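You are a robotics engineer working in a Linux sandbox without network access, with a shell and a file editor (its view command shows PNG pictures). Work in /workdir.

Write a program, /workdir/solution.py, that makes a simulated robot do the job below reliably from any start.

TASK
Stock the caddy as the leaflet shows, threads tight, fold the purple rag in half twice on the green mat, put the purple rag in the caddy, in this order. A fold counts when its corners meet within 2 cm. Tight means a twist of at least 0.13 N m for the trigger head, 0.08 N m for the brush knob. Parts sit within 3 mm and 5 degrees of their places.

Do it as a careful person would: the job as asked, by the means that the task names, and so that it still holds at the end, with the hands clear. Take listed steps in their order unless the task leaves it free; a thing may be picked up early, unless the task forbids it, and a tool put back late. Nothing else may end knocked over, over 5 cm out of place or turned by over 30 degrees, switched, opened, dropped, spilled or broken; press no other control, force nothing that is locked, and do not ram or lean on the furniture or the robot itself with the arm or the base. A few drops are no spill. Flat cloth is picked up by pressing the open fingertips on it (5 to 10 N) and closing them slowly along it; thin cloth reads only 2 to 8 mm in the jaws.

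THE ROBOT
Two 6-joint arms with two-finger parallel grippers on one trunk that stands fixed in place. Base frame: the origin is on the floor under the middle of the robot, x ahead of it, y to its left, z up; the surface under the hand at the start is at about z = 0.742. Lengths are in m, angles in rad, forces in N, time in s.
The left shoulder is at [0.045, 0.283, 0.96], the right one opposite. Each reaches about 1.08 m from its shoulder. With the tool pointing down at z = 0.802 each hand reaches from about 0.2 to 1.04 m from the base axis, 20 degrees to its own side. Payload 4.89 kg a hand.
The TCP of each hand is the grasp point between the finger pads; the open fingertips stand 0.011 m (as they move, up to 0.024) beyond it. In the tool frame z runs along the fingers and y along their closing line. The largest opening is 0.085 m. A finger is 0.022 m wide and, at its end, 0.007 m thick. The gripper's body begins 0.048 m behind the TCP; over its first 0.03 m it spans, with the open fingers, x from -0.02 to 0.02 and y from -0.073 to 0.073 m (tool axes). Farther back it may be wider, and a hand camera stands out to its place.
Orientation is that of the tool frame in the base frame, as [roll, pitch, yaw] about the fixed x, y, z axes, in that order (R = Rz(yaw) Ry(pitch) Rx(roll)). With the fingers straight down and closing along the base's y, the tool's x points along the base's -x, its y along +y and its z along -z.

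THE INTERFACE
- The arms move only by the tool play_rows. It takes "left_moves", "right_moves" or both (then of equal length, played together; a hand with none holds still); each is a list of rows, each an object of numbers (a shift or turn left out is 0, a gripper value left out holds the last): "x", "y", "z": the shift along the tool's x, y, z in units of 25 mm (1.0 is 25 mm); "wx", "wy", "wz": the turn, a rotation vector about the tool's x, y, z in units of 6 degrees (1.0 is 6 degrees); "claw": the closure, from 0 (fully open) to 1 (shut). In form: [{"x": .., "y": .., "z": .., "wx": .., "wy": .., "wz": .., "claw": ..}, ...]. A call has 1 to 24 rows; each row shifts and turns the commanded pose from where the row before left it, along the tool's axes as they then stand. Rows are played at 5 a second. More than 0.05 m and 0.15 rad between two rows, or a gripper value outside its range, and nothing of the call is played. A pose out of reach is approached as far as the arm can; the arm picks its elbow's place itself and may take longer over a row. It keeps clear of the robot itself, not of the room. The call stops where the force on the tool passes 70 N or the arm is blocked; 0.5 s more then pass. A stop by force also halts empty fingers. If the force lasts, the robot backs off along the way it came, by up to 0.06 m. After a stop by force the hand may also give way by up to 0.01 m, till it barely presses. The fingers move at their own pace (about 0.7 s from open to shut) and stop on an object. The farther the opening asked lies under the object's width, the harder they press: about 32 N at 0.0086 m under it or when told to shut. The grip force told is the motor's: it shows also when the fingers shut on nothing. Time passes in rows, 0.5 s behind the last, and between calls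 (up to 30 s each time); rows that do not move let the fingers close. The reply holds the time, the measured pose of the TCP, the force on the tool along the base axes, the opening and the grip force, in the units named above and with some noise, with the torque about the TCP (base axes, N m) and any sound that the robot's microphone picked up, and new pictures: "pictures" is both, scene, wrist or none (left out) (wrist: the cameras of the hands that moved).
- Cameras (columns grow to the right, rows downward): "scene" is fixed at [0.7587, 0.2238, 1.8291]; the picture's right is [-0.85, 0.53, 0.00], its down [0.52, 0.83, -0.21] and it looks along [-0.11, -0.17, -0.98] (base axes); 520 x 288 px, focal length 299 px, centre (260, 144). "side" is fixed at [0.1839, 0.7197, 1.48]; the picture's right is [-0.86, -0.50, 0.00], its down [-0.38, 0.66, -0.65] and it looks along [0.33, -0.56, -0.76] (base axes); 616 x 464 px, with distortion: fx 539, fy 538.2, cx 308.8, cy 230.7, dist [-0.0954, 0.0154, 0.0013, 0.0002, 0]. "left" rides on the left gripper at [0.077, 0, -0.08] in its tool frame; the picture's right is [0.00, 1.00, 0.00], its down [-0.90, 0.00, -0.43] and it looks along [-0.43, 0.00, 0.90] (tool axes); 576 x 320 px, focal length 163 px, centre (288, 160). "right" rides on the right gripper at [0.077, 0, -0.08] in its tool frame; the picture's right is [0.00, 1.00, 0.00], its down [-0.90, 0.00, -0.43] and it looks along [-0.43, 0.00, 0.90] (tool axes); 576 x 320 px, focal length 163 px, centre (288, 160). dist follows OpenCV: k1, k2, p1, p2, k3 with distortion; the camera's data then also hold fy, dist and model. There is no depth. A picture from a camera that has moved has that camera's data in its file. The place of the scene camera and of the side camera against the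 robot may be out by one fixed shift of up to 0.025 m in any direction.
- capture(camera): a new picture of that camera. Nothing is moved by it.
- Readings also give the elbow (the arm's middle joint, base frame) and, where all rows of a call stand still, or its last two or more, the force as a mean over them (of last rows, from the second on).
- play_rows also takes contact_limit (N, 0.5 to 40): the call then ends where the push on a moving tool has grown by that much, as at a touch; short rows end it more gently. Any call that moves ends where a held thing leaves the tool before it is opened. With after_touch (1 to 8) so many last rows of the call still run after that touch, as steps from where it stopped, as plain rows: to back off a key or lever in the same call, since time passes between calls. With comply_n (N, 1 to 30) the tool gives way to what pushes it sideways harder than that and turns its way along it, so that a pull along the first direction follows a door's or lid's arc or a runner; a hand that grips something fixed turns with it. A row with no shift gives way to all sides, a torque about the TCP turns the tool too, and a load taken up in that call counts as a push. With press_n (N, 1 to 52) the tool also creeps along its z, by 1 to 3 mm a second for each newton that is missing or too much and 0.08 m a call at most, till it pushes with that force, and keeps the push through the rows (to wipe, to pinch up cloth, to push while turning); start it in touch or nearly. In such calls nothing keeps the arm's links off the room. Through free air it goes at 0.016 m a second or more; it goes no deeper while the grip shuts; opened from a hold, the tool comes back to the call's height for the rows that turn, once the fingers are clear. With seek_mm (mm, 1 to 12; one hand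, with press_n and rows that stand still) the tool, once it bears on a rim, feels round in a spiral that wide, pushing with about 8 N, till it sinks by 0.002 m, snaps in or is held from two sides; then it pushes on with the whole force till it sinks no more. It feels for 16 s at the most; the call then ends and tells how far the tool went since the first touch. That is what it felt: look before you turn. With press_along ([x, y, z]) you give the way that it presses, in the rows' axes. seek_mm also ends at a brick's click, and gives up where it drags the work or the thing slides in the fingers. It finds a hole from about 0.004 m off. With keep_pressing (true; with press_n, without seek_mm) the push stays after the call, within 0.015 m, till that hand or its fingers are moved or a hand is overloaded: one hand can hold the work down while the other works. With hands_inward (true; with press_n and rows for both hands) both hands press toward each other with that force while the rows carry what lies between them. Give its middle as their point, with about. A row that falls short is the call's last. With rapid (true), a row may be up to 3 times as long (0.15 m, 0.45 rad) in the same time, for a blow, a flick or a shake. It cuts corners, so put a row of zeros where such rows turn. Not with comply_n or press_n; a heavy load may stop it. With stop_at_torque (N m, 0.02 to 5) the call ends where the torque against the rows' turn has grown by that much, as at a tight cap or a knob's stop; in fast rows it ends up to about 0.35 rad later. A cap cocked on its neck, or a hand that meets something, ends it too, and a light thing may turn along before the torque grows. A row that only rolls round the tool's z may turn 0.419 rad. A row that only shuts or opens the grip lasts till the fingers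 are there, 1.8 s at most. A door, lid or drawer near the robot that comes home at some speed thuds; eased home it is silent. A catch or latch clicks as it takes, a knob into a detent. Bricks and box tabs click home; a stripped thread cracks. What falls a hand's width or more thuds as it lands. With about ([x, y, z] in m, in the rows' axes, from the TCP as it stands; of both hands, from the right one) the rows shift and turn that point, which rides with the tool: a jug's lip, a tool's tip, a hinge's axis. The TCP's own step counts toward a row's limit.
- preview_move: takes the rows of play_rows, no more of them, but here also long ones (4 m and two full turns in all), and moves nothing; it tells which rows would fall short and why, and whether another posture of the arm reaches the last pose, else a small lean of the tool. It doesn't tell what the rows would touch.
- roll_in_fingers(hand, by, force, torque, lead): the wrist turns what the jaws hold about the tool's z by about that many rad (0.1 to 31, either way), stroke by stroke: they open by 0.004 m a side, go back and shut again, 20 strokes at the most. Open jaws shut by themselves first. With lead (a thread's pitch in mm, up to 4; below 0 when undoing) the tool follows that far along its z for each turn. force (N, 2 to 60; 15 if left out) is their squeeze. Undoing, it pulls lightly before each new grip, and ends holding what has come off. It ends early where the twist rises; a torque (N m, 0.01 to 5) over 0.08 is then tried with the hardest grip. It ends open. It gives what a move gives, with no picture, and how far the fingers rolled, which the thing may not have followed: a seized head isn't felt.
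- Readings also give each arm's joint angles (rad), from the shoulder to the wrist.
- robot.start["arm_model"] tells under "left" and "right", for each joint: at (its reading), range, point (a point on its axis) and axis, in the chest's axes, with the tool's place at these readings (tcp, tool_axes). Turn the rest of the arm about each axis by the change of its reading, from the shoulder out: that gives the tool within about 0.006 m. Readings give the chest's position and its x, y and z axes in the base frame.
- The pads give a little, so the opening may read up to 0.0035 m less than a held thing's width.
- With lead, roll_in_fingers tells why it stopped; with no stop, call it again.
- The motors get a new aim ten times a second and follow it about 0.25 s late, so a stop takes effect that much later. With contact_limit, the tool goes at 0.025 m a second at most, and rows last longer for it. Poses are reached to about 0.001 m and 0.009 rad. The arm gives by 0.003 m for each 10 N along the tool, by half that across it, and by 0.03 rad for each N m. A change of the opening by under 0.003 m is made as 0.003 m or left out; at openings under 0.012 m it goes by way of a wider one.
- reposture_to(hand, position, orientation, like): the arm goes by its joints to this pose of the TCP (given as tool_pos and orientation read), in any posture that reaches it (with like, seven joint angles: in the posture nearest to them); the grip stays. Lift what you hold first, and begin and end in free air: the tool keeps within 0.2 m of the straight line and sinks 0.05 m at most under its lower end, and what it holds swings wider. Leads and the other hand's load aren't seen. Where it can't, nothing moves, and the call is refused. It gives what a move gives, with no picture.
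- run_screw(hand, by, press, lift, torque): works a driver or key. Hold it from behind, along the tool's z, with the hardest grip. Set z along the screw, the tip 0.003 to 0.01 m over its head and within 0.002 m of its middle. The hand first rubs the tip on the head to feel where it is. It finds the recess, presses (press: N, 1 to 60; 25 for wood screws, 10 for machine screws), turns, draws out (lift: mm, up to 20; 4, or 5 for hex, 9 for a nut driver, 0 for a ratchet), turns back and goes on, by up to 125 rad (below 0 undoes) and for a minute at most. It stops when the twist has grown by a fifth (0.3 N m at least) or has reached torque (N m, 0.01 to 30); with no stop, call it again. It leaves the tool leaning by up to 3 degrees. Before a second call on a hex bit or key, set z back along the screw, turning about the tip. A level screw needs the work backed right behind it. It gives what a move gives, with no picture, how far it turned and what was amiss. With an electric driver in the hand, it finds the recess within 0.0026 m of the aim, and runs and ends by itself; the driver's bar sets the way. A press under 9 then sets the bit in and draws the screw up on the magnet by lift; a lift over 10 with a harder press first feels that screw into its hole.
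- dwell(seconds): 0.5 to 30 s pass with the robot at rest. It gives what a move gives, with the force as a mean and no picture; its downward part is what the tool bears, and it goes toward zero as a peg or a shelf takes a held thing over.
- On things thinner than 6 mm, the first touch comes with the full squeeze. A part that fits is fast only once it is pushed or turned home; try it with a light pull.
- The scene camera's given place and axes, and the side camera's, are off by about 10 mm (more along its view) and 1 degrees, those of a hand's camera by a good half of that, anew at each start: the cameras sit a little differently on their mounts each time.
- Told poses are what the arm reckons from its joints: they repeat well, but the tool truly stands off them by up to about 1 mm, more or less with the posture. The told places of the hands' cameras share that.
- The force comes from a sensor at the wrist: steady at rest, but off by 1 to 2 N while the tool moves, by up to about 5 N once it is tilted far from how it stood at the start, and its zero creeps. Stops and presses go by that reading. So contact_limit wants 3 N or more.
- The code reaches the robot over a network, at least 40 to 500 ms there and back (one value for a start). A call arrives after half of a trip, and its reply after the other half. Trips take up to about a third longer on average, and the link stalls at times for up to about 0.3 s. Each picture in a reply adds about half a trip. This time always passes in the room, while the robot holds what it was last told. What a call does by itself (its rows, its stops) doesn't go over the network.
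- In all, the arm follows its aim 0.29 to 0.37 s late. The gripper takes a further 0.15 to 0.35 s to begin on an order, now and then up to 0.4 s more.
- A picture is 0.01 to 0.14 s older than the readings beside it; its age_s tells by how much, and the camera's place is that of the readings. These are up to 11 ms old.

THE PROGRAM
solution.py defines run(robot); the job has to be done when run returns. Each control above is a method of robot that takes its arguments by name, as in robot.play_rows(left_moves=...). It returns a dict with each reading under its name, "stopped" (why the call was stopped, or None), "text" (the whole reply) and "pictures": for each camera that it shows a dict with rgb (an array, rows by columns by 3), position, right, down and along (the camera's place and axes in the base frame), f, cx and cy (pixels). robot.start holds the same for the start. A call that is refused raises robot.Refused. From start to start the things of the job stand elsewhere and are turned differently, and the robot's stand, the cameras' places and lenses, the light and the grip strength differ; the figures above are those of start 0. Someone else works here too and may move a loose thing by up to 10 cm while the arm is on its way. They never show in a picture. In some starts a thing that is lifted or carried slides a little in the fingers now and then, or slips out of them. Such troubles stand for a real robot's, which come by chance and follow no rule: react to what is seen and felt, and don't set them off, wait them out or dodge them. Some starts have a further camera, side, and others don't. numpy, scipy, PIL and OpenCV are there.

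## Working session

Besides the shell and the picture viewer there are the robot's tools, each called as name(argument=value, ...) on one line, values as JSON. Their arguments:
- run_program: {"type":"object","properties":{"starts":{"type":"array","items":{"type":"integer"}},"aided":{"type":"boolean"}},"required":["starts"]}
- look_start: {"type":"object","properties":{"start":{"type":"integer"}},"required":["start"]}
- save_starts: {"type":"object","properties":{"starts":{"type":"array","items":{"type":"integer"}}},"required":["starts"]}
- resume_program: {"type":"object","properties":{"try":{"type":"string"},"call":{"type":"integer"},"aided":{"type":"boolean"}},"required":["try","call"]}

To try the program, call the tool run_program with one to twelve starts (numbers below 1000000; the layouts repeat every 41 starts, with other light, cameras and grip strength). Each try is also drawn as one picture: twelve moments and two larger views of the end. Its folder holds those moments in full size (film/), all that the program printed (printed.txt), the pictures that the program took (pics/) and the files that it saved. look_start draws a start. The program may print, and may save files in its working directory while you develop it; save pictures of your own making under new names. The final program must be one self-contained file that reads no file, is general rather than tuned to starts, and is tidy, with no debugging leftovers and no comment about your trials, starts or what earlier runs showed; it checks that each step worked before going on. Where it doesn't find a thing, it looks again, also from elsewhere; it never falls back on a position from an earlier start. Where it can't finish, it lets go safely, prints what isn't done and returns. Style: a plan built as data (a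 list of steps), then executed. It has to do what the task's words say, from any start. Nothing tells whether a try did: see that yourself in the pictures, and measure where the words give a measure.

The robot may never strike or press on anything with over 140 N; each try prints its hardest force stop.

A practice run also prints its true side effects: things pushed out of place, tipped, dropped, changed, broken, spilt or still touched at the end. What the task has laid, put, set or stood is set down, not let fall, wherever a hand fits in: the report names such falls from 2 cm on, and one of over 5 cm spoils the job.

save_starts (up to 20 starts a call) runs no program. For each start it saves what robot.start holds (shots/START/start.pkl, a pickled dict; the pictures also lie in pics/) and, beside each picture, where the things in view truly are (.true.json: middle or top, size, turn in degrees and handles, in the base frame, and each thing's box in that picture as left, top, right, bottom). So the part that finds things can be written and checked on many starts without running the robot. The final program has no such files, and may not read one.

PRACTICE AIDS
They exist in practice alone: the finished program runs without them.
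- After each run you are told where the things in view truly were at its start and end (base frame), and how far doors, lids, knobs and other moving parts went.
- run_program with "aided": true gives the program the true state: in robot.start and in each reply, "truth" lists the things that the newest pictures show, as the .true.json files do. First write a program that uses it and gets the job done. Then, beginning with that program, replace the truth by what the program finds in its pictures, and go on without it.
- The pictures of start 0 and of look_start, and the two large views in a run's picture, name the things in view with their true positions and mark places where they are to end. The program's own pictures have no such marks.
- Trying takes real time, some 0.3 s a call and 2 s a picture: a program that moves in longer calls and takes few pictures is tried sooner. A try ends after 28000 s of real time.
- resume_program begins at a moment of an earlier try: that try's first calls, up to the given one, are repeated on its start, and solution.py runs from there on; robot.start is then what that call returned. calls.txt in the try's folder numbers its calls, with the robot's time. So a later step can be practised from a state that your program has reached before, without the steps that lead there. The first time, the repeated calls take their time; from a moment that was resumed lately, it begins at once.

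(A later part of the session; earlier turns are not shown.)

```bash
cd /workdir; ls; wc -l src/*.py dev/*.py tools/*.py; cat build.sh
```

```text
__pycache__
build.sh
dev
pics
runs
shots
solution.py
src
start0
tools
view
    35 src/00_head.py
    97 src/10_geometry.py
   239 src/20_arm.py
   111 src/30_shapes.py
    32 src/35_models.py
   265 src/40_vision.py
   110 src/42_kinds.py
   246 src/45_find.py
   117 src/50_bench.py
   125 src/55_planner.py
   186 src/60_stock.py
    33 src/90_main.py
    31 dev/aid.py
     1 dev/armmodel.py
    32 dev/base0.py
    19 dev/c1.py
    36 dev/c2.py
     8 dev/c3.py
     9 dev/c4.py
     9 dev/c5.py
   104 dev/cl.py
    19 dev/e1.py
    43 dev/e10.py
    24 dev/e2.py
    35 dev/e3.py
    34 dev/e4.py
    24 dev/e5.py
    35 dev/e6.py
    19 dev/e7.py
    33 dev/e8.py
    24 dev/e9.py
    55 dev/wrap.py
    39 tools/ba.py
    12 tools/crops.py
    18 tools/cv.py
    24 tools/dims.py
    11 tools/geo.py
    35 tools/load.py
    20 tools/mont.py
    29 tools/rv.py
    13 tools/summ.py
    11 tools/t1.py
    31 tools/t10.py
    12 tools/t11.py
    12 tools/t12.py
     3 tools/t13.py
    15 tools/t14.py
    11 tools/t15.py
    28 tools/t16.py
    18 tools/t17.py
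    28 tools/t18.py
     9 tools/t2.py
    18 tools/t3.py
    31 tools/t4.py
    15 tools/t5.py
    22 tools/t6.py
    16 tools/table.py
  2671 total
#!/bin/bash
# build.sh final | build.sh [extra dev files]
cd /workdir
if [ "$1" = final ]; then cat src/*.py | grep -v '#D$' > solution.py; else cat src/*.py "$@" dev/wrap.py > solution.py; fi
python -m py_compile solution.py && wc -l solution.py
```

```bash
cd /workdir; cat src/00_head.py src/10_geometry.py src/20_arm.py
```

```text
"""Stock the chair-kit caddy as its leaflet shows, then fold the rag and put it in.

The hand cameras do the seeing: they calibrate themselves on the mat and the caddy,
and every part is found by fitting its shape to the edges in several pictures.
Each grasp is planned against what was seen, and each step is checked afterwards.
"""
import functools
import itertools
import math
from dataclasses import dataclass, field

import cv2
import numpy as np
from scipy import ndimage
from scipy.spatial import ConvexHull, cKDTree
from scipy.spatial.transform import Rotation

SIDES = ("left", "right")
UP = np.array([0.0, 0.0, 1.0])
MM = 0.001
TABLE = 0.742


class Trouble(Exception):
    """A step went wrong in a way that a new attempt may put right."""


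class Slip(Trouble):
    """What a hand held has left it."""

    def __init__(self, arm, load):
        super().__init__(f"the {load.name} slipped from the {arm.side} hand")
        self.where = arm.pose.p


# ---------------------------------------------------------------- geometry

def unit(v):
    v = np.asarray(v, float)
    return v / np.maximum(np.linalg.norm(v, axis=-1, keepdims=True), 1e-12)


def norm(v):
    return float(np.linalg.norm(v))


def wrap(angle, period=2 * math.pi):
    return (angle + period / 2) % period - period / 2


def turn(vector):
    """The rotation matrix of a rotation vector."""
    return cv2.Rodrigues(np.asarray(vector, float))[0]


def turn_vector(matrix):
    return Rotation.from_matrix(matrix).as_rotvec()


def yawed(angle):
    c, s = math.cos(angle), math.sin(angle)
    return np.array([[c, -s, 0.0], [s, c, 0.0], [0.0, 0.0, 1.0]])


def swing(a, b):
    """The least rotation that takes direction a to direction b."""
    axis = np.cross(a, b)
    return turn(unit(axis) * math.atan2(norm(axis), np.dot(a, b)))


def heading(angle):
    return np.array([math.cos(angle), math.sin(angle), 0.0])


def bearing(v):
    return math.atan2(v[1], v[0])


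def plan_grid(xs, ys, z):
    return np.stack(np.meshgrid(xs, ys, [z], indexing="ij"), -1)[:, :, 0]


def fingers_down(yaw=0.0):
    """Tool axes with the fingers down and the camera looking toward this bearing."""
    return yawed(yaw) @ np.diag([-1.0, 1.0, -1.0])


class Pose:
    """A place and an orientation; a @ b composes, a(points) maps points."""

    def __init__(self, p=(0, 0, 0), R=None):
        self.p = np.array(p, float)
        self.R = np.eye(3) if R is None else np.array(R, float)

    def __matmul__(self, other):
        return Pose(self(other.p), self.R @ other.R)

    def __call__(self, points):
        return np.asarray(points, float) @ self.R.T + self.p

    def local(self, points):
        return (np.asarray(points, float) - self.p) @ self.R

    def inverse(self):
        return Pose(-self.R.T @ self.p, self.R.T)

    def shifted(self, by):
        return Pose(self.p + by, self.R)

    def raised(self, by):
        return self.shifted(UP * by)

    def at_height(self, z):
        return self.raised(z - self.p[2])

    def turned(self, R, about):
        """This pose after a rotation (base axes) about a point."""
        return Pose(about + R @ (self.p - about), R @ self.R)

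    @property
    def axis(self):
        return self.R[:, 2]

    @property
    def yaw(self):
        return bearing(self.R[:, 0])

    @property
    def tilt(self):
        return math.acos(np.clip(self.R[2, 2], -1, 1))


# ---------------------------------------------------------------- arms

FULL_OPENING = 0.085
ROW_SHIFT, ROW_TURN = 0.025, math.radians(6)
MAX_ROWS = 24
WRIST_RANGE = 2.9
LIMB_RADIUS = 0.075
CRUISE = TABLE + 0.21
MIRROR = np.diag([1.0, -1.0, 1.0])


def finger_reach(opening):
    """How far the fingertips stand beyond the TCP at this opening."""
    return float(np.interp(opening, [0, 0.017, 0.038, 0.059, 0.085], [0.024, 0.0243, 0.0227, 0.0189, 0.0107]))


class Kinematics:
    """The elbow-up posture of one arm, with lengths taken from the robot's own model."""

    def __init__(self, start, side):
        model = start["arm_model"][side]
        self.flip = np.eye(3) if side == "left" else MIRROR
        point = (np.array(model["point"]) + start["chest position"]) @ self.flip
        tcp = (np.array(model["tcp"]) + start["chest position"]) @ self.flip
        across = np.array(model["axis"][1]) @ self.flip
        along_wrist = np.array(model["axis"][5]) @ self.flip

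        def in_plane(v):
            return norm(v - across * (v @ across))

        centre = point[5] + along_wrist * ((point[6] - point[5]) @ along_wrist)
        self.base = point[0]
        self.upper, self.fore = in_plane(point[3] - point[1]), in_plane(point[4] - point[3])
        self.link, self.hand = in_plane(centre - point[4]), norm(tcp - centre)
        self.offset = abs((centre - self.base) @ across)
        self.shoulder = self.base @ self.flip

    def solve(self, pose):
        """(reach to spare, wrist roll, wrist bend, points along the arm) for a TCP pose."""
        z, x = self.flip @ pose.R[:, 2], self.flip @ pose.R[:, 0]
        centre = self.flip @ pose.p - self.hand * z
        v = centre - self.base
        pan = -bearing(v) - math.asin(min(1.0, self.offset / math.hypot(v[0], v[1])))
        across, out = np.array([math.sin(pan), math.cos(pan), 0.0]), heading(-pan)
        link = unit(np.cross(z, across))
        wrist = v - self.link * link
        r, h = wrist @ out, wrist[2]
        span = math.hypot(r, h)
        cosine = (self.upper ** 2 + span ** 2 - self.fore ** 2) / (2 * self.upper * span)
        rise = math.atan2(h, r) + math.acos(np.clip(cosine, -1, 1))
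        elbow = self.base + self.upper * (math.cos(rise) * out + math.sin(rise) * UP)
        roll = math.atan2(np.cross(-link, x) @ -z, -link @ x)
        points = np.array([elbow, self.base + r * out + h * UP, self.base + wrist, centre]) @ self.flip
        spare = min(self.upper + self.fore - span, span - 0.2)
        return spare, roll, math.asin(np.clip(z @ across, -1, 1)), points

    def limbs(self, pose):
        """Points along the arm, from the shoulder to the wrist."""
        joints = np.vstack([self.shoulder, self.solve(pose)[3]])
        return np.vstack([np.linspace(a, b, 2 + int(norm(b - a) / 0.05))[1:] for a, b in zip(joints, joints[1:])])

    def reaches(self, pose, spare=0.006):
        left, roll, bend, _ = self.solve(pose)
        return left > spare and abs(roll) < WRIST_RANGE and abs(bend) < 1.2

    def pulled_in(self, pose, spare=0.008):
        """The pose, drawn toward the shoulder as far as it must be to lie within reach."""
        outward = unit((pose.p - self.shoulder) * [1, 1, 0])
        for _ in range(3 if norm((pose.p - self.shoulder)[:2]) > 0.45 else 0):
            pose = pose.shifted(-outward * max(0.0, spare - self.solve(pose)[0]))
        return pose

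    def upright(self, point, roll):
        """The pose with the fingers down at this point, or as near as can be, and the wrist rolled this far."""
        pose = self.pulled_in(Pose(point, fingers_down()), 0.012)
        rolls = {yaw: self.solve(Pose(pose.p, fingers_down(yaw)))[1] for yaw in np.radians(np.arange(-180, 180, 5))}
        return Pose(pose.p, fingers_down(min(rolls, key=lambda yaw: abs(rolls[yaw] - roll))))


@dataclass
class Load:
    """What a hand holds: the least opening that shows it is still there and, if it is rigid, its pose in the tool frame."""
    name: str
    least: float
    shape: "Shape" = None
    pose: Pose = None

    @property
    def points(self):
        return self.pose(self.shape.vertices) if self.shape else np.zeros((0, 3))


class Arm:
    """One arm: its latest readings, and rows that take its tool from pose to pose."""

    def __init__(self, body, side):
        self.body, self.side = body, side
        self.kin = Kinematics(body.robot.start, side)
        self.mount, self.cast = Pose(), (MAT_TINT, 4.5)
        self.load = None

    def reading(self, name):
        return self.body.readings[f"{self.side}_{name}"]

    @property
    def pose(self):
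        return Pose(self.reading("tool_pos"), Rotation.from_euler("xyz", self.reading("orientation")).as_matrix())

    @property
    def opening(self):
        return self.reading("width")

    @property
    def force(self):
        return np.array(self.reading("contact_force"))

    @property
    def roll(self):
        return self.kin.solve(self.pose)[1]

    def look(self):
        return View(self.body.call("capture", camera=self.side)["pictures"][self.side], self)

    def between(self, a, b):
        """Poses from a to b as a function of 0..1, rolling the way the wrist's range allows."""
        lean = swing(a.axis, b.axis)
        lean_vector, twist = turn_vector(lean), turn_vector((lean @ a.R).T @ b.R)[2]

        def path(t, roll):
            return Pose(a.p + t * (b.p - a.p), turn(lean_vector * t) @ a.R @ yawed(roll * t))

        rolls = np.unwrap([self.kin.solve(path(t, twist))[1] for t in np.linspace(0, 1, 5)])
        if abs(rolls[-1]) > math.pi:
            twist -= math.copysign(2 * math.pi, twist)
        return (lambda t: path(t, twist)), math.hypot(norm(lean_vector), twist)

    def rows(self, poses, start=None):
        """The rows that step through these poses."""
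        rows, last = [], start or self.pose
        for pose in poses:
            step = last.inverse() @ pose
            values = [*(step.p / ROW_SHIFT), *(turn_vector(step.R) / ROW_TURN)]
            rows.append(dict(zip(("x", "y", "z", "wx", "wy", "wz"), map(float, values))))
            last = pose
        return rows

    def play(self, rows, **options):
        return self.body.play({self: rows}, **options)

    def move(self, *poses, **options):
        """Go through these poses; tells whether the arm got there without a stop."""
        return self.body.move({self: poses}, **options)

    def aloft(self, pose):
        """The pose, raised till the hand and its load pass over everything on the table."""
        points = gripper_shape(self.opening).vertices
        if self.load:
            points = np.vstack([points, self.load.points])
        return pose.raised(max(0.0, CRUISE - pose(points)[:, 2].min()))

    def route(self, goal):
        """Poses that lead up, across and down to the goal."""
        start, stride = self.pose, 0.038
        path, angle = self.between(start, goal)
        count = math.ceil(max(norm(goal.p - start.p) / stride, angle / 0.13, 1))
        level = [self.aloft(path(t)) for t in np.linspace(0, 1, count + 1)]
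        up, down = ([end.at_height(z) for z in np.arange(end.p[2], top.p[2], stride)[1:]]
                    for end, top in ((start, level[0]), (goal, level[-1])))
        return [self.kin.pulled_in(pose) for pose in up + level + down[::-1]] + [goal]

    def travel(self, goal):
        self.body.travel({self: goal})

    def shift(self, by, **options):
        return self.move(self.pose.shifted(by), **options)

    def rest(self, rows=2, **options):
        return self.play([{"x": 0.0}] * rows, **options)

    def set_opening(self, opening):
        self.play([{"claw": float(np.clip(1 - opening / FULL_OPENING, 0, 1))}])


class Body:
    """Both arms, and the calls that move them."""

    def __init__(self, robot):
        self.robot, self.readings = robot, dict(robot.start)
        self.left, self.right = self.arms = [Arm(self, side) for side in SIDES]

    def other(self, arm):
        return self.right if arm is self.left else self.left

    def call(self, name, **arguments):
        reply = getattr(self.robot, name)(**arguments)
        self.readings.update(reply)
        return reply

    def play(self, rows, **options):
        """Play the rows of one arm or of both; tells whether they all ran."""
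        for first in range(0, max(map(len, rows.values())), MAX_ROWS):
            moves = {f"{arm.side}_moves": part[first:first + MAX_ROWS] for arm, part in rows.items()}
            stopped = self.call("play_rows", **moves, **options)["stopped"]
            for arm in rows:
                if arm.load and arm.opening < arm.load.least:
                    load, arm.load = arm.load, None
                    raise Slip(arm, load)
            if stopped:
                return False
        return True

    def move(self, routes, step=0.045, spin=0.14, **options):
        """Take each arm through its poses, leg by leg together, by at most step and spin a row."""
        poses = {arm: [arm.pose] for arm in routes}
        for leg in range(max(map(len, routes.values()))):
            paths, count = {}, 1
            for arm, route in routes.items():
                a, b = poses[arm][-1], route[min(leg, len(route) - 1)]
                paths[arm], angle = arm.between(a, b)
                count = max(count, math.ceil(norm(b.p - a.p) / step), math.ceil(angle / spin))
            for arm, path in paths.items():
                poses[arm] += [path((i + 1) / count) for i in range(count)]
        return self.play({arm: arm.rows(way[1:]) for arm, way in poses.items()}, **options)


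    def travel(self, goals):
        if not self.move({arm: arm.route(goal) for arm, goal in goals.items()}):
            raise Trouble(f"an arm was stopped on its way ({self.readings['stopped']})")

    def park(self, *arms):
        """Take these arms out of the way, unless they are already."""
        goals = {arm: Pose([0.36, 0.56, 1.05] @ arm.kin.flip, fingers_down()) for arm in arms}
        if any(norm(arm.pose.p - goal.p) > 0.01 for arm, goal in goals.items()):
            self.travel(goals)

    def nearest(self, point):
        return min(self.arms, key=lambda arm: norm(point - arm.kin.shoulder))
```

```bash
cd /workdir; cat src/30_shapes.py src/35_models.py src/40_vision.py
```

```text
# ---------------------------------------------------------------- shapes

def ring(radius, z, count=32, centre=(0, 0)):
    angles = np.arange(count) * 2 * math.pi / count
    return np.c_[centre[0] + radius * np.cos(angles), centre[1] + radius * np.sin(angles), np.full(count, z)]


def oblong(width, length, z, centre=(0, 0), bevel=0.0):
    x, y, b = width / 2, length / 2, bevel
    corners = [(x, y), (-x, y), (-x, -y), (x, -y)] if not b else [
        (x, y - b), (x - b, y), (b - x, y), (-x, y - b), (-x, b - y), (b - x, -y), (x - b, -y), (x, b - y)]
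    return np.c_[np.array(corners) + centre, np.full(len(corners), z)]


class Solid:
    """A convex piece of a thing, given in mm, with sample points on its edges and its faces.

    A mouth is the outline of an opening in its top face. Colours name what its surface may look like.
    """

    def __init__(self, *outlines, colours=(), mouth=None, creases=True, spacing=3.0):
        self.vertices = np.vstack(outlines) * MM
        self.colours = colours
        hull = ConvexHull(self.vertices)
        self.planes = np.unique(hull.equations.round(7), axis=0)
        edges = []
        for i, (corners, neighbours) in enumerate(zip(hull.simplices, hull.neighbors)):
            for k, j in enumerate(neighbours):
                a, b = hull.equations[i, :3], hull.equations[j, :3]
                if i < j and a @ b < 0.9999:
                    edges.append((*self.vertices[np.delete(corners, k)], a, b, creases and a @ b < 0.6))
        if mouth is not None:
            edges += [(a * MM, b * MM, UP, UP, True) for a, b in zip(mouth, np.roll(mouth, 1, 0))]
        samples = []
        for start, end, a, b, sharp in edges:
            count = max(1, round(norm(end - start) / (spacing * MM)))
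            samples += [(start + (end - start) * (i + 0.5) / count, unit(end - start), a, b, sharp) for i in range(count)]
        self.samples = [np.array(column) for column in zip(*samples)]
        triangles = self.vertices[hull.simplices]
        areas = np.linalg.norm(np.cross(triangles[:, 1] - triangles[:, 0], triangles[:, 2] - triangles[:, 0]), axis=1) / 2
        random = np.random.default_rng(0)
        picks = random.choice(len(areas), int(np.clip(areas.sum() / (2 * spacing * MM) ** 2, 24, 400)), p=areas / areas.sum())
        self.skin = np.einsum("nk,nkd->nd", random.dirichlet([1, 1, 1], len(picks)), triangles[picks])
        self.skin_normals = hull.equations[picks, :3]

    def depth(self, points):
        """Roughly how far points lie outside (negative: inside)."""
        return (points @ self.planes[:, :3].T + self.planes[:, 3]).max(-1)

    def gap(self, points, most=0.025):
        """The depth of the nearest point, if it comes within most."""
        near = ((points > self.vertices.min(0) - most) & (points < self.vertices.max(0) + most)).all(1)
        return self.depth(points[near]).min(initial=most)

    def hides(self, eye, points, slack=0.4 * MM):
        """Whether the piece stands between the eye and these points."""
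        at_eye = self.planes[:, :3] @ eye + self.planes[:, 3] + slack
        rate = (points - eye) @ self.planes[:, :3].T
        t = -at_eye / np.where(abs(rate) < 1e-12, 1e-12, rate)
        enter = np.where(rate <= -1e-12, t, 0).max(1)
        leave = np.where(rate > -1e-12, t, 1).min(1)
        return enter < np.minimum(leave, 1)


def rod(diameter, bottom, top, centre=(0, 0), bore=0, **options):
    mouth = ring(bore / 2, top, centre=centre) if bore else None
    return Solid(ring(diameter / 2, bottom, centre=centre), ring(diameter / 2, top, centre=centre), mouth=mouth, **options)


def block(width, length, bottom, top, centre=(0, 0), wall=0, bevel=0, **options):
    mouth = oblong(width - 2 * wall, length - 2 * wall, top, centre) if wall else None
    return Solid(oblong(width, length, bottom, centre, bevel), oblong(width, length, top, centre, bevel), mouth=mouth, **options)


def slab(profile, thickness, **options):
    """An outline in x and z, drawn out along y."""
    x, z = np.array(profile, float).T
    return Solid(*[np.c_[x, np.full(len(x), y), z] for y in (-thickness / 2, thickness / 2)], **options)


class Shape:
    """A thing made of solids, with its origin under its axis."""

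    def __init__(self, *solids):
        self.solids = solids
        self.points, self.along, self.face_a, self.face_b, self.sharp = [
            np.concatenate(column) for column in zip(*[solid.samples for solid in solids])]
        self.vertices = np.vstack([solid.vertices for solid in solids])
        self.skin = np.vstack([solid.skin for solid in solids])
        self.skin_normals = np.vstack([solid.skin_normals for solid in solids])
        self.skin_owner = np.concatenate([np.full(len(solid.skin), i) for i, solid in enumerate(solids)])
        self.surface = np.vstack([self.skin, self.points[::max(1, len(self.points) // 700)]])
        self.height = self.vertices[:, 2].max()
        self.middle = (self.vertices.min(0) + self.vertices.max(0)) / 2
        self.radius = np.linalg.norm(self.vertices - self.middle, axis=1).max()

    def hides(self, eye, points):
        return np.any([solid.hides(eye, points) for solid in self.solids], axis=0)

    def depth(self, points):
        return np.min([solid.depth(points) for solid in self.solids], axis=0)

    def edges_from(self, eye):
        """The edge samples that show from this place, and which of them lie on an outline."""
        sight = eye - self.points
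        a, b = (sight * self.face_a).sum(1) > 0, (sight * self.face_b).sum(1) > 0
        shown = np.flatnonzero((a != b) | (a & b & self.sharp))
        shown = shown[~self.hides(eye, self.points[shown])]
        return shown, (a != b)[shown]


# ---------------------------------------------------------------- the things of the job (sizes in mm)

MAT = Shape(block(400, 900, -2, 0, colours=("mat",), spacing=12))
BLUE = {"colours": ("blue",), "spacing": 4}
CADDY = Shape(
    block(201.5, 207.5, 0, 28, (0, -42), wall=3.6, **BLUE), block(200.5, 85, 0, 5, (0, 103), **BLUE),
    block(57.7, 57.7, 5, 42.5, (-66, 101.2), wall=3.6, **BLUE), block(44, 78, 5, 18, (4.8, 101.2), wall=3.4, **BLUE),
    rod(30.2, 5, 48, (70, 101.2), bore=22.1, **BLUE))


GREEN, ORANGE, WOOD = ({"colours": (name,)} for name in ("green", "orange", "wood"))
GREY = {"colours": ("white", "grey")}
BOTTLE = Shape(
    Solid(oblong(49.4, 49.4, 0, bevel=3.8), oblong(49.4, 49.4, 91, bevel=3.8), ring(14, 114, 8), creases=False, **GREEN),
    rod(25.6, 114, 128, bore=18.8, **GREEN))
TUBE = Shape(rod(6.4, 0, 120, **GREY), rod(24.8, 120, 128, **GREY))
BRUSH = Shape(block(34.5, 68.5, 0, 17, colours=("dark", "wood")), block(35.2, 69, 17, 33.2, creases=False, **WOOD),
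              rod(5, 33.2, 46, **GREY))
KNOB = Shape(rod(27.7, 0, 25.2, colours=("red",)))
HANDLE = Shape(rod(20.8, 0, 76, **ORANGE), rod(40.3, 76, 80, **ORANGE), rod(23.6, 80, 150.5, **ORANGE))
ROLL = Shape(rod(39.1, 0.3, 75.9, **GREY), rod(26.8, -0.3, 76.5, colours=("amber", "wood")))
COVER = Shape(rod(46.1, 0, 76.3, colours=("amber", "orange")))
RACK = Shape(block(280, 48, 0, 8, spacing=6, **WOOD), rod(21, 8, 63, (-100, 0), **WOOD), rod(21, 8, 16, **WOOD),
             rod(32, 8, 40, (110, 0), bore=22, **WOOD))
TUBE_HOLDER = Pose([-0.1, 0, 0.008])
TRIGGER = Shape(
    rod(33.8, 0, 25, **GREY), rod(20.1, 25, 47.5, **GREY),
    slab([(15.3, 47), (-12, 46), (-45.3, 51), (-45.3, 62.8), (-20, 65.5), (15.3, 63)], 16.8, creases=False, **GREY),
    slab([(-45.3, 51), (-55, 51), (-55, 61.3), (-45.3, 61.3)], 11.2, creases=False, **GREEN),
    slab([(-34.5, 47), (-26, 47), (-37.8, 13.3), (-41.4, 14.3)], 10.2, creases=False, **GREEN))


# ---------------------------------------------------------------- pictures

CAMERA = Pose([0.077, 0, -0.0806], np.array([[0, 1, 0], [-0.9028, 0, -0.43], [-0.43, 0, 0.9028]]).T)
MAT_TINT = np.array([-0.29, -0.11])
TABLE_LIGHT = 0.55
# Tints are log(red / green) and log(blue / green), less those of the mat in the same picture.
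TINTS = {
    "mat": [(0, 0), (-0.05, -0.02), (0.05, 0.02)],
    "grey": [(0.26, 0.13), (0.26, 0.08), (0.22, 0.16), (0.2, 0.09)],
    "beige": [(0.33, -0.02), (0.32, 0.03)],
    "blue": [(-0.1, 0.4), (-0.3, 0.45), (-0.55, 0.5), (-0.05, 0.3)],
    "purple": [(0.44, 0.41), (0.35, 0.26), (0.55, 0.6)],
    "wood": [(0.44, -0.2), (0.52, -0.28), (0.5, -0.45), (0.4, -0.12)],
    "amber": [(0.71, -0.34), (0.68, -0.22), (0.62, -0.3)],
    "orange": [(0.92, -0.73), (0.85, -0.5), (1.1, -0.7), (0.9, -1.1)],
    "red": [(1.14, 0.0), (0.85, 0.08), (1.5, 0.0), (1.15, -0.2)],
    "green": [(-0.5, -0.18), (-0.25, -0.12), (-0.9, -0.25)],
}
COLOURS = [*TINTS, "white", "dark", "unseen"]
UNSEEN = COLOURS.index("unseen")


def colour_table(*names):
    return np.isin(COLOURS, names)


def tint_table():
    steps = (np.arange(256) - 128) / 64
    grid = np.stack(np.meshgrid(steps, steps, indexing="ij"), -1)
    gaps = [np.min([np.linalg.norm(grid - tint, axis=-1) for tint in tints], axis=0) for tints in TINTS.values()]
    return np.argmin(gaps, axis=0).astype(np.uint8)


TINT_TABLE = tint_table()


def sample(image, uv):
    """The image's values at these pixel places."""
    flat = np.asarray(uv, np.float32).reshape(-1, 2)
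    rows = np.resize(flat, (-(-len(flat) // 1024), 1024, 2))
    values = cv2.remap(image, rows, None, cv2.INTER_LINEAR, borderMode=cv2.BORDER_REPLICATE)
    return values.reshape(-1, *image.shape[2:])[:len(flat)].reshape(*uv.shape[:-1], *image.shape[2:])


def gripper_shape(opening):
    return gripper_at(round(opening / MM))


@functools.cache
def gripper_at(millimetres):
    """The gripper and the wrist in the tool frame: fingers, their links, palm, body, the box behind it, camera, wrist."""
    half, tip = millimetres / 2, finger_reach(millimetres * MM) / MM
    solids = []
    for sign in (-1, 1):
        def cut(width, inner, outer, z):
            return oblong(width, outer - inner, z, (0, sign * (inner + outer) / 2))
        solids += [Solid(cut(22, half, half + 7, tip), cut(22, half, half + 9, tip - 20), cut(24, half, half + 14, tip - 38)),
                   Solid(cut(28, half + 1, half + 17, tip - 38), cut(38, half + 2, half + 30, tip - 56),
                         cut(40, 2, min(73, half + 48), -66), cut(40, 0, min(66, half + 50), -92))]
    return Shape(*solids, block(42, 76, -85, -48), block(42, 88, -105, -83), rod(78, -200, -96), block(22, 34, -122, -82, (-40, 0)),
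                 block(50, 30, -120, -88, (56, 0)), block(38, 32, -108, -72, (84, 0)), rod(84, -300, -200))


class View:
    """A picture with its camera, and the colour name of each pixel."""

    def __init__(self, picture, arm=None):
        self.arm, self.focal = arm, picture["f"]
        self.centre = np.array([picture["cx"], picture["cy"]]) - 0.5
        axes = np.array([picture[name] for name in ("right", "down", "along")]).T
        self.told = Pose(picture["position"], Rotation.from_matrix(axes).as_matrix())
        rgb = np.asarray(picture["rgb"], np.float32)
        self.size = np.array(rgb.shape[1::-1])
        self.name_colours(rgb)
        self.image = cv2.GaussianBlur(rgb, (0, 0), 0.6) / self.brightness
        self.labels[:3] = self.labels[-3:] = self.labels[:, :3] = self.labels[:, -3:] = UNSEEN
        if arm:
            self.tool = arm.pose
            self.labels[self.robot_outline()] = UNSEEN

    def robot_outline(self):
        """The pixels that show the hand's own fingers or the other arm."""
        arm, other = self.arm, self.arm.body.other(self.arm)
        hidden = self.silhouette(gripper_shape(arm.opening), arm.pose, 6, 5) | self.silhouette(gripper_shape(other.opening), other.pose, 4)
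        limbs = other.kin.limbs(other.pose) - self.pose.p
        rays = self.rays(np.stack(np.meshgrid(*[np.arange(2, side, 4) for side in self.size]), -1))
        covered = (rays @ limbs.T > np.sqrt(np.maximum((limbs ** 2).sum(1) - LIMB_RADIUS ** 2, 0))).any(-1)
        return hidden | (cv2.resize(covered.astype(np.uint8), self.size.tolist(), interpolation=cv2.INTER_NEAREST) > 0)

    def without_load(self):
        """This view, with what the hand holds blanked out."""
        load = self.arm.load
        if load and load.shape:
            self.labels[self.silhouette(load.shape, self.tool @ load.pose, 5)] = UNSEEN
        return self

    def name_colours(self, rgb):
        logs = np.log(cv2.GaussianBlur(rgb, (0, 0), 0.8) + 4)
        tint, light = logs[..., ::2] - logs[..., 1:2], logs.mean(-1)
        cast, level = self.arm.cast if self.arm else (MAT_TINT, 4.5)
        for radius in (0.13, 0.08, 0.05):
            near = (np.linalg.norm(tint - cast, axis=-1) < radius) & (light > 3.7)
            if near.mean() > 0.02:
                cast, level = np.median(tint[near], axis=0), np.median(light[near])
        if self.arm:
            self.arm.cast = cast, level
        self.tint, self.light, self.brightness = tint - cast, light - level, math.exp(level)
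        index = np.clip(self.tint * 64 + 128.5, 0, 255).astype(int)
        self.labels = TINT_TABLE[index[..., 0], index[..., 1]]
        self.labels[self.mask("grey", "beige", "purple") & (self.light < -0.25) & (self.tint[..., 1] < 0.3)] = COLOURS.index("dark")
        grey = (self.mask("grey") & (self.light > 0.3)).astype(np.float32)
        around = (cv2.blur(grey * self.light, (61, 61)) + 0.1 * TABLE_LIGHT) / (cv2.blur(grey, (61, 61)) + 0.1)
        self.labels[(grey > 0) & (self.light > around + 0.13)] = COLOURS.index("white")

    @property
    def pose(self):
        return self.told @ self.arm.mount if self.arm else self.told

    def project(self, points):
        local = self.pose.local(points)
        return self.centre + self.focal * local[..., :2] / np.maximum(local[..., 2:], 1e-4)

    def rays(self, uv):
        flat = (np.asarray(uv, float) - self.centre) / self.focal
        return unit(np.concatenate([flat, np.ones_like(flat[..., :1])], -1) @ self.pose.R.T)

    def on_plane(self, uv, z):
        rays, eye = self.rays(uv), self.pose.p
        return eye + rays * ((z - eye[2]) / np.minimum(rays[..., 2], -1e-3))[..., None]

    def mask(self, *colours):
        return colour_table(*colours)[self.labels]

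    def silhouette(self, shape, pose, grow=0, solids=None):
        mask = np.zeros(self.size[::-1], np.uint8)
        for solid in shape.solids[:solids]:
            points = pose(solid.vertices)
            ahead = self.pose.local(points)[:, 2] > 0.01
            if ahead.sum() > 2:
                outline = np.clip(self.project(points[ahead]), -2000, 2000)
                cv2.fillConvexPoly(mask, cv2.convexHull((outline * 16).astype(np.int32)), 1, shift=4)
        return cv2.dilate(mask, np.ones((2 * grow + 1,) * 2, np.uint8)) > 0

    def labels_under(self, uv):
        pixel = np.clip(uv + 0.5, 0, self.size - 1).astype(int)
        return self.labels[pixel[..., 1], pixel[..., 0]]

    def sees(self, uv):
        """Whether these pixels lie in the picture and clear of the robot."""
        return self.labels_under(uv) != UNSEEN

    def labels_at(self, points):
        return self.labels_under(self.project(points))


# ---------------------------------------------------------------- fitting shapes to pictures

ON_TABLE = (0.05, 0.05, 0.0005, 0.001, 0.001, 1.0)
ANY_WAY = (0.05, 0.05, 0.05, 0.5, 0.5, 0.5)
MOUNT_PLAY = np.array([0.006, 0.006, 0.006, 0.01, 0.01, 0.01])
EDGE_STRENGTH = 0.035


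class Sighting:
    """A shape at a pose, and how far a fit may shift and turn it along the given axes."""

    def __init__(self, shape, pose, play=ON_TABLE, axes=None):
        self.shape, self.pose, self.guess = shape, pose, pose
        self.play, self.axes = np.array(play), np.eye(3) if axes is None else axes
        self.score, self.seen, self.merit, self.views = 0.0, 0, 0.0, []

    @property
    def middle(self):
        return self.pose(self.shape.middle)

    def drift(self):
        """The shift and turn since the first guess, along the axes of its play."""
        shift = self.middle - self.guess(self.shape.middle)
        return np.r_[shift @ self.axes, turn_vector(self.pose.R @ self.guess.R.T) @ self.axes]

    def nudge(self, step):
        self.pose = self.pose.turned(turn(self.axes @ step[3:]), self.middle).shifted(self.axes @ step[:3])


def edge_samples(view, sighting, others=(), outline_only=False):
    """Points on the shape's visible edges, their pixels, and the outward directions across them."""
    shape, pose, eye = sighting.shape, sighting.pose, view.pose.p
    index, outline = shape.edges_from(pose.local(eye))
    index = index[outline] if outline_only else index
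    points = pose(shape.points[index])
    uv = view.project(points)
    keep = view.sees(uv)
    for other in others:
        if other is not sighting and keep.any():
            keep[keep] = ~other.shape.hides(other.pose.local(eye), other.pose.local(points[keep]))
    index, points, uv = index[keep], points[keep], uv[keep]
    along = unit(view.project(points + MM * shape.along[index] @ pose.R.T) - uv)
    across = np.c_[-along[:, 1], along[:, 0]]
    outward = view.project(points + MM * (shape.face_a[index] + shape.face_b[index]) @ pose.R.T) - uv
    return points, uv, across * np.where((outward * across).sum(1) < 0, -1, 1)[:, None]


def find_edges(view, uv, across, reach, colours=None):
    """For each pixel, the offset across to the likeliest edge within reach, and its weight.

    With colours, the edge is where those colours end; else it is any step in the picture.
    """
    offsets = np.arange(-reach - 1.5, reach + 1.6, 0.5)
    spots = uv[:, None] + offsets[:, None] * across[:, None]
    along = np.c_[across[:, 1], -across[:, 0]][:, None]
    image = cv2.GaussianBlur(view.mask(*colours).astype(np.float32), (0, 0), 1.0) if colours else view.image
    profile = sum(sample(image, spots + side * along) for side in (-1, 0, 1)) / 3
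    slope = profile[:, :-2] - profile[:, 2:]
    strength = np.maximum(slope, 0) * 0.3 if colours else np.linalg.norm(slope, axis=-1)
    before, here, after = strength[:, :-2], strength[:, 1:-1], strength[:, 2:]
    offsets = offsets[2:-2]
    firm = here / (here + EDGE_STRENGTH * 2)
    merit = np.where((here >= before) & (here > after), firm * np.exp(-0.7 * (offsets / reach) ** 2), 0)
    rows, best = np.arange(len(uv)), merit.argmax(1)
    a, b, c = before[rows, best], here[rows, best], after[rows, best]
    offset = offsets[best] + 0.25 * np.clip((c - a) / np.maximum(2 * b - a - c, 1e-9), -1, 1)
    return offset, np.where(merit[rows, best] > 0, b ** 2 / (b ** 2 + EDGE_STRENGTH ** 2), 0)


def fit(views, sightings, reaches=(3, 2, 1.5, 1.5), by_colour=False, arms=(), others=()):
    """Move the sightings, and the camera mounts of these arms, till the shapes' edges meet those in the views."""
    first = {item: 6 * i for i, item in enumerate([*sightings, *arms])}
    for reach in reaches:
        blocks, offsets, weights = [], [], []
        for sighting in sightings:
            colours = {name for solid in sighting.shape.solids for name in solid.colours} if by_colour else None
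            hits = []
            for view in views:
                points, uv, across = edge_samples(view, sighting, [*sightings, *others], by_colour)
                if not len(points):
                    continue
                offset, weight = find_edges(view, uv, across, reach, colours)
                local = view.pose.local(points)
                slope = np.c_[across, -(across * local[:, :2]).sum(1) / local[:, 2]] * view.focal / local[:, 2:]
                world = slope @ view.pose.R.T
                rows = np.zeros((len(points), 6 * len(first)))
                rows[:, first[sighting]:][:, :6] = np.c_[world @ sighting.axes, np.cross(points - sighting.middle, world) @ sighting.axes]
                if view.arm in arms:
                    rows[:, first[view.arm]:][:, :6] = -np.c_[slope, np.cross(local, slope)]
                blocks.append(rows), offsets.append(offset), weights.append(weight)
                hits.append(weight * np.exp(-(offset / 0.9) ** 2))
            sighting.seen = sum(map(len, hits))
            sighting.score = float(np.concatenate(hits).mean()) if hits else 0.0
        if not blocks:
            return
        jacobian, offset, weight = np.vstack(blocks), np.concatenate(offsets), np.concatenate(weights)
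        firmness = 1.0 / np.concatenate([s.play for s in sightings] + [MOUNT_PLAY] * len(arms)) ** 2
        drift = np.concatenate([s.drift() for s in sightings] + [np.r_[a.mount.p, turn_vector(a.mount.R)] for a in arms])
        step = np.zeros(len(drift))
        for scale in (reach, reach / 2, reach / 3):
            trust = weight / (1 + ((offset - jacobian @ step) / scale) ** 2) / reach ** 2
            step = np.linalg.solve(jacobian.T @ (jacobian * trust[:, None]) + np.diag(firmness),
                                   jacobian.T @ (trust * offset) - firmness * drift)
        for sighting in sightings:
            sighting.nudge(step[first[sighting]:][:6])
        for arm in arms:
            part = step[first[arm]:][:6]
            arm.mount = arm.mount @ Pose(part[:3], turn(part[3:]))
```

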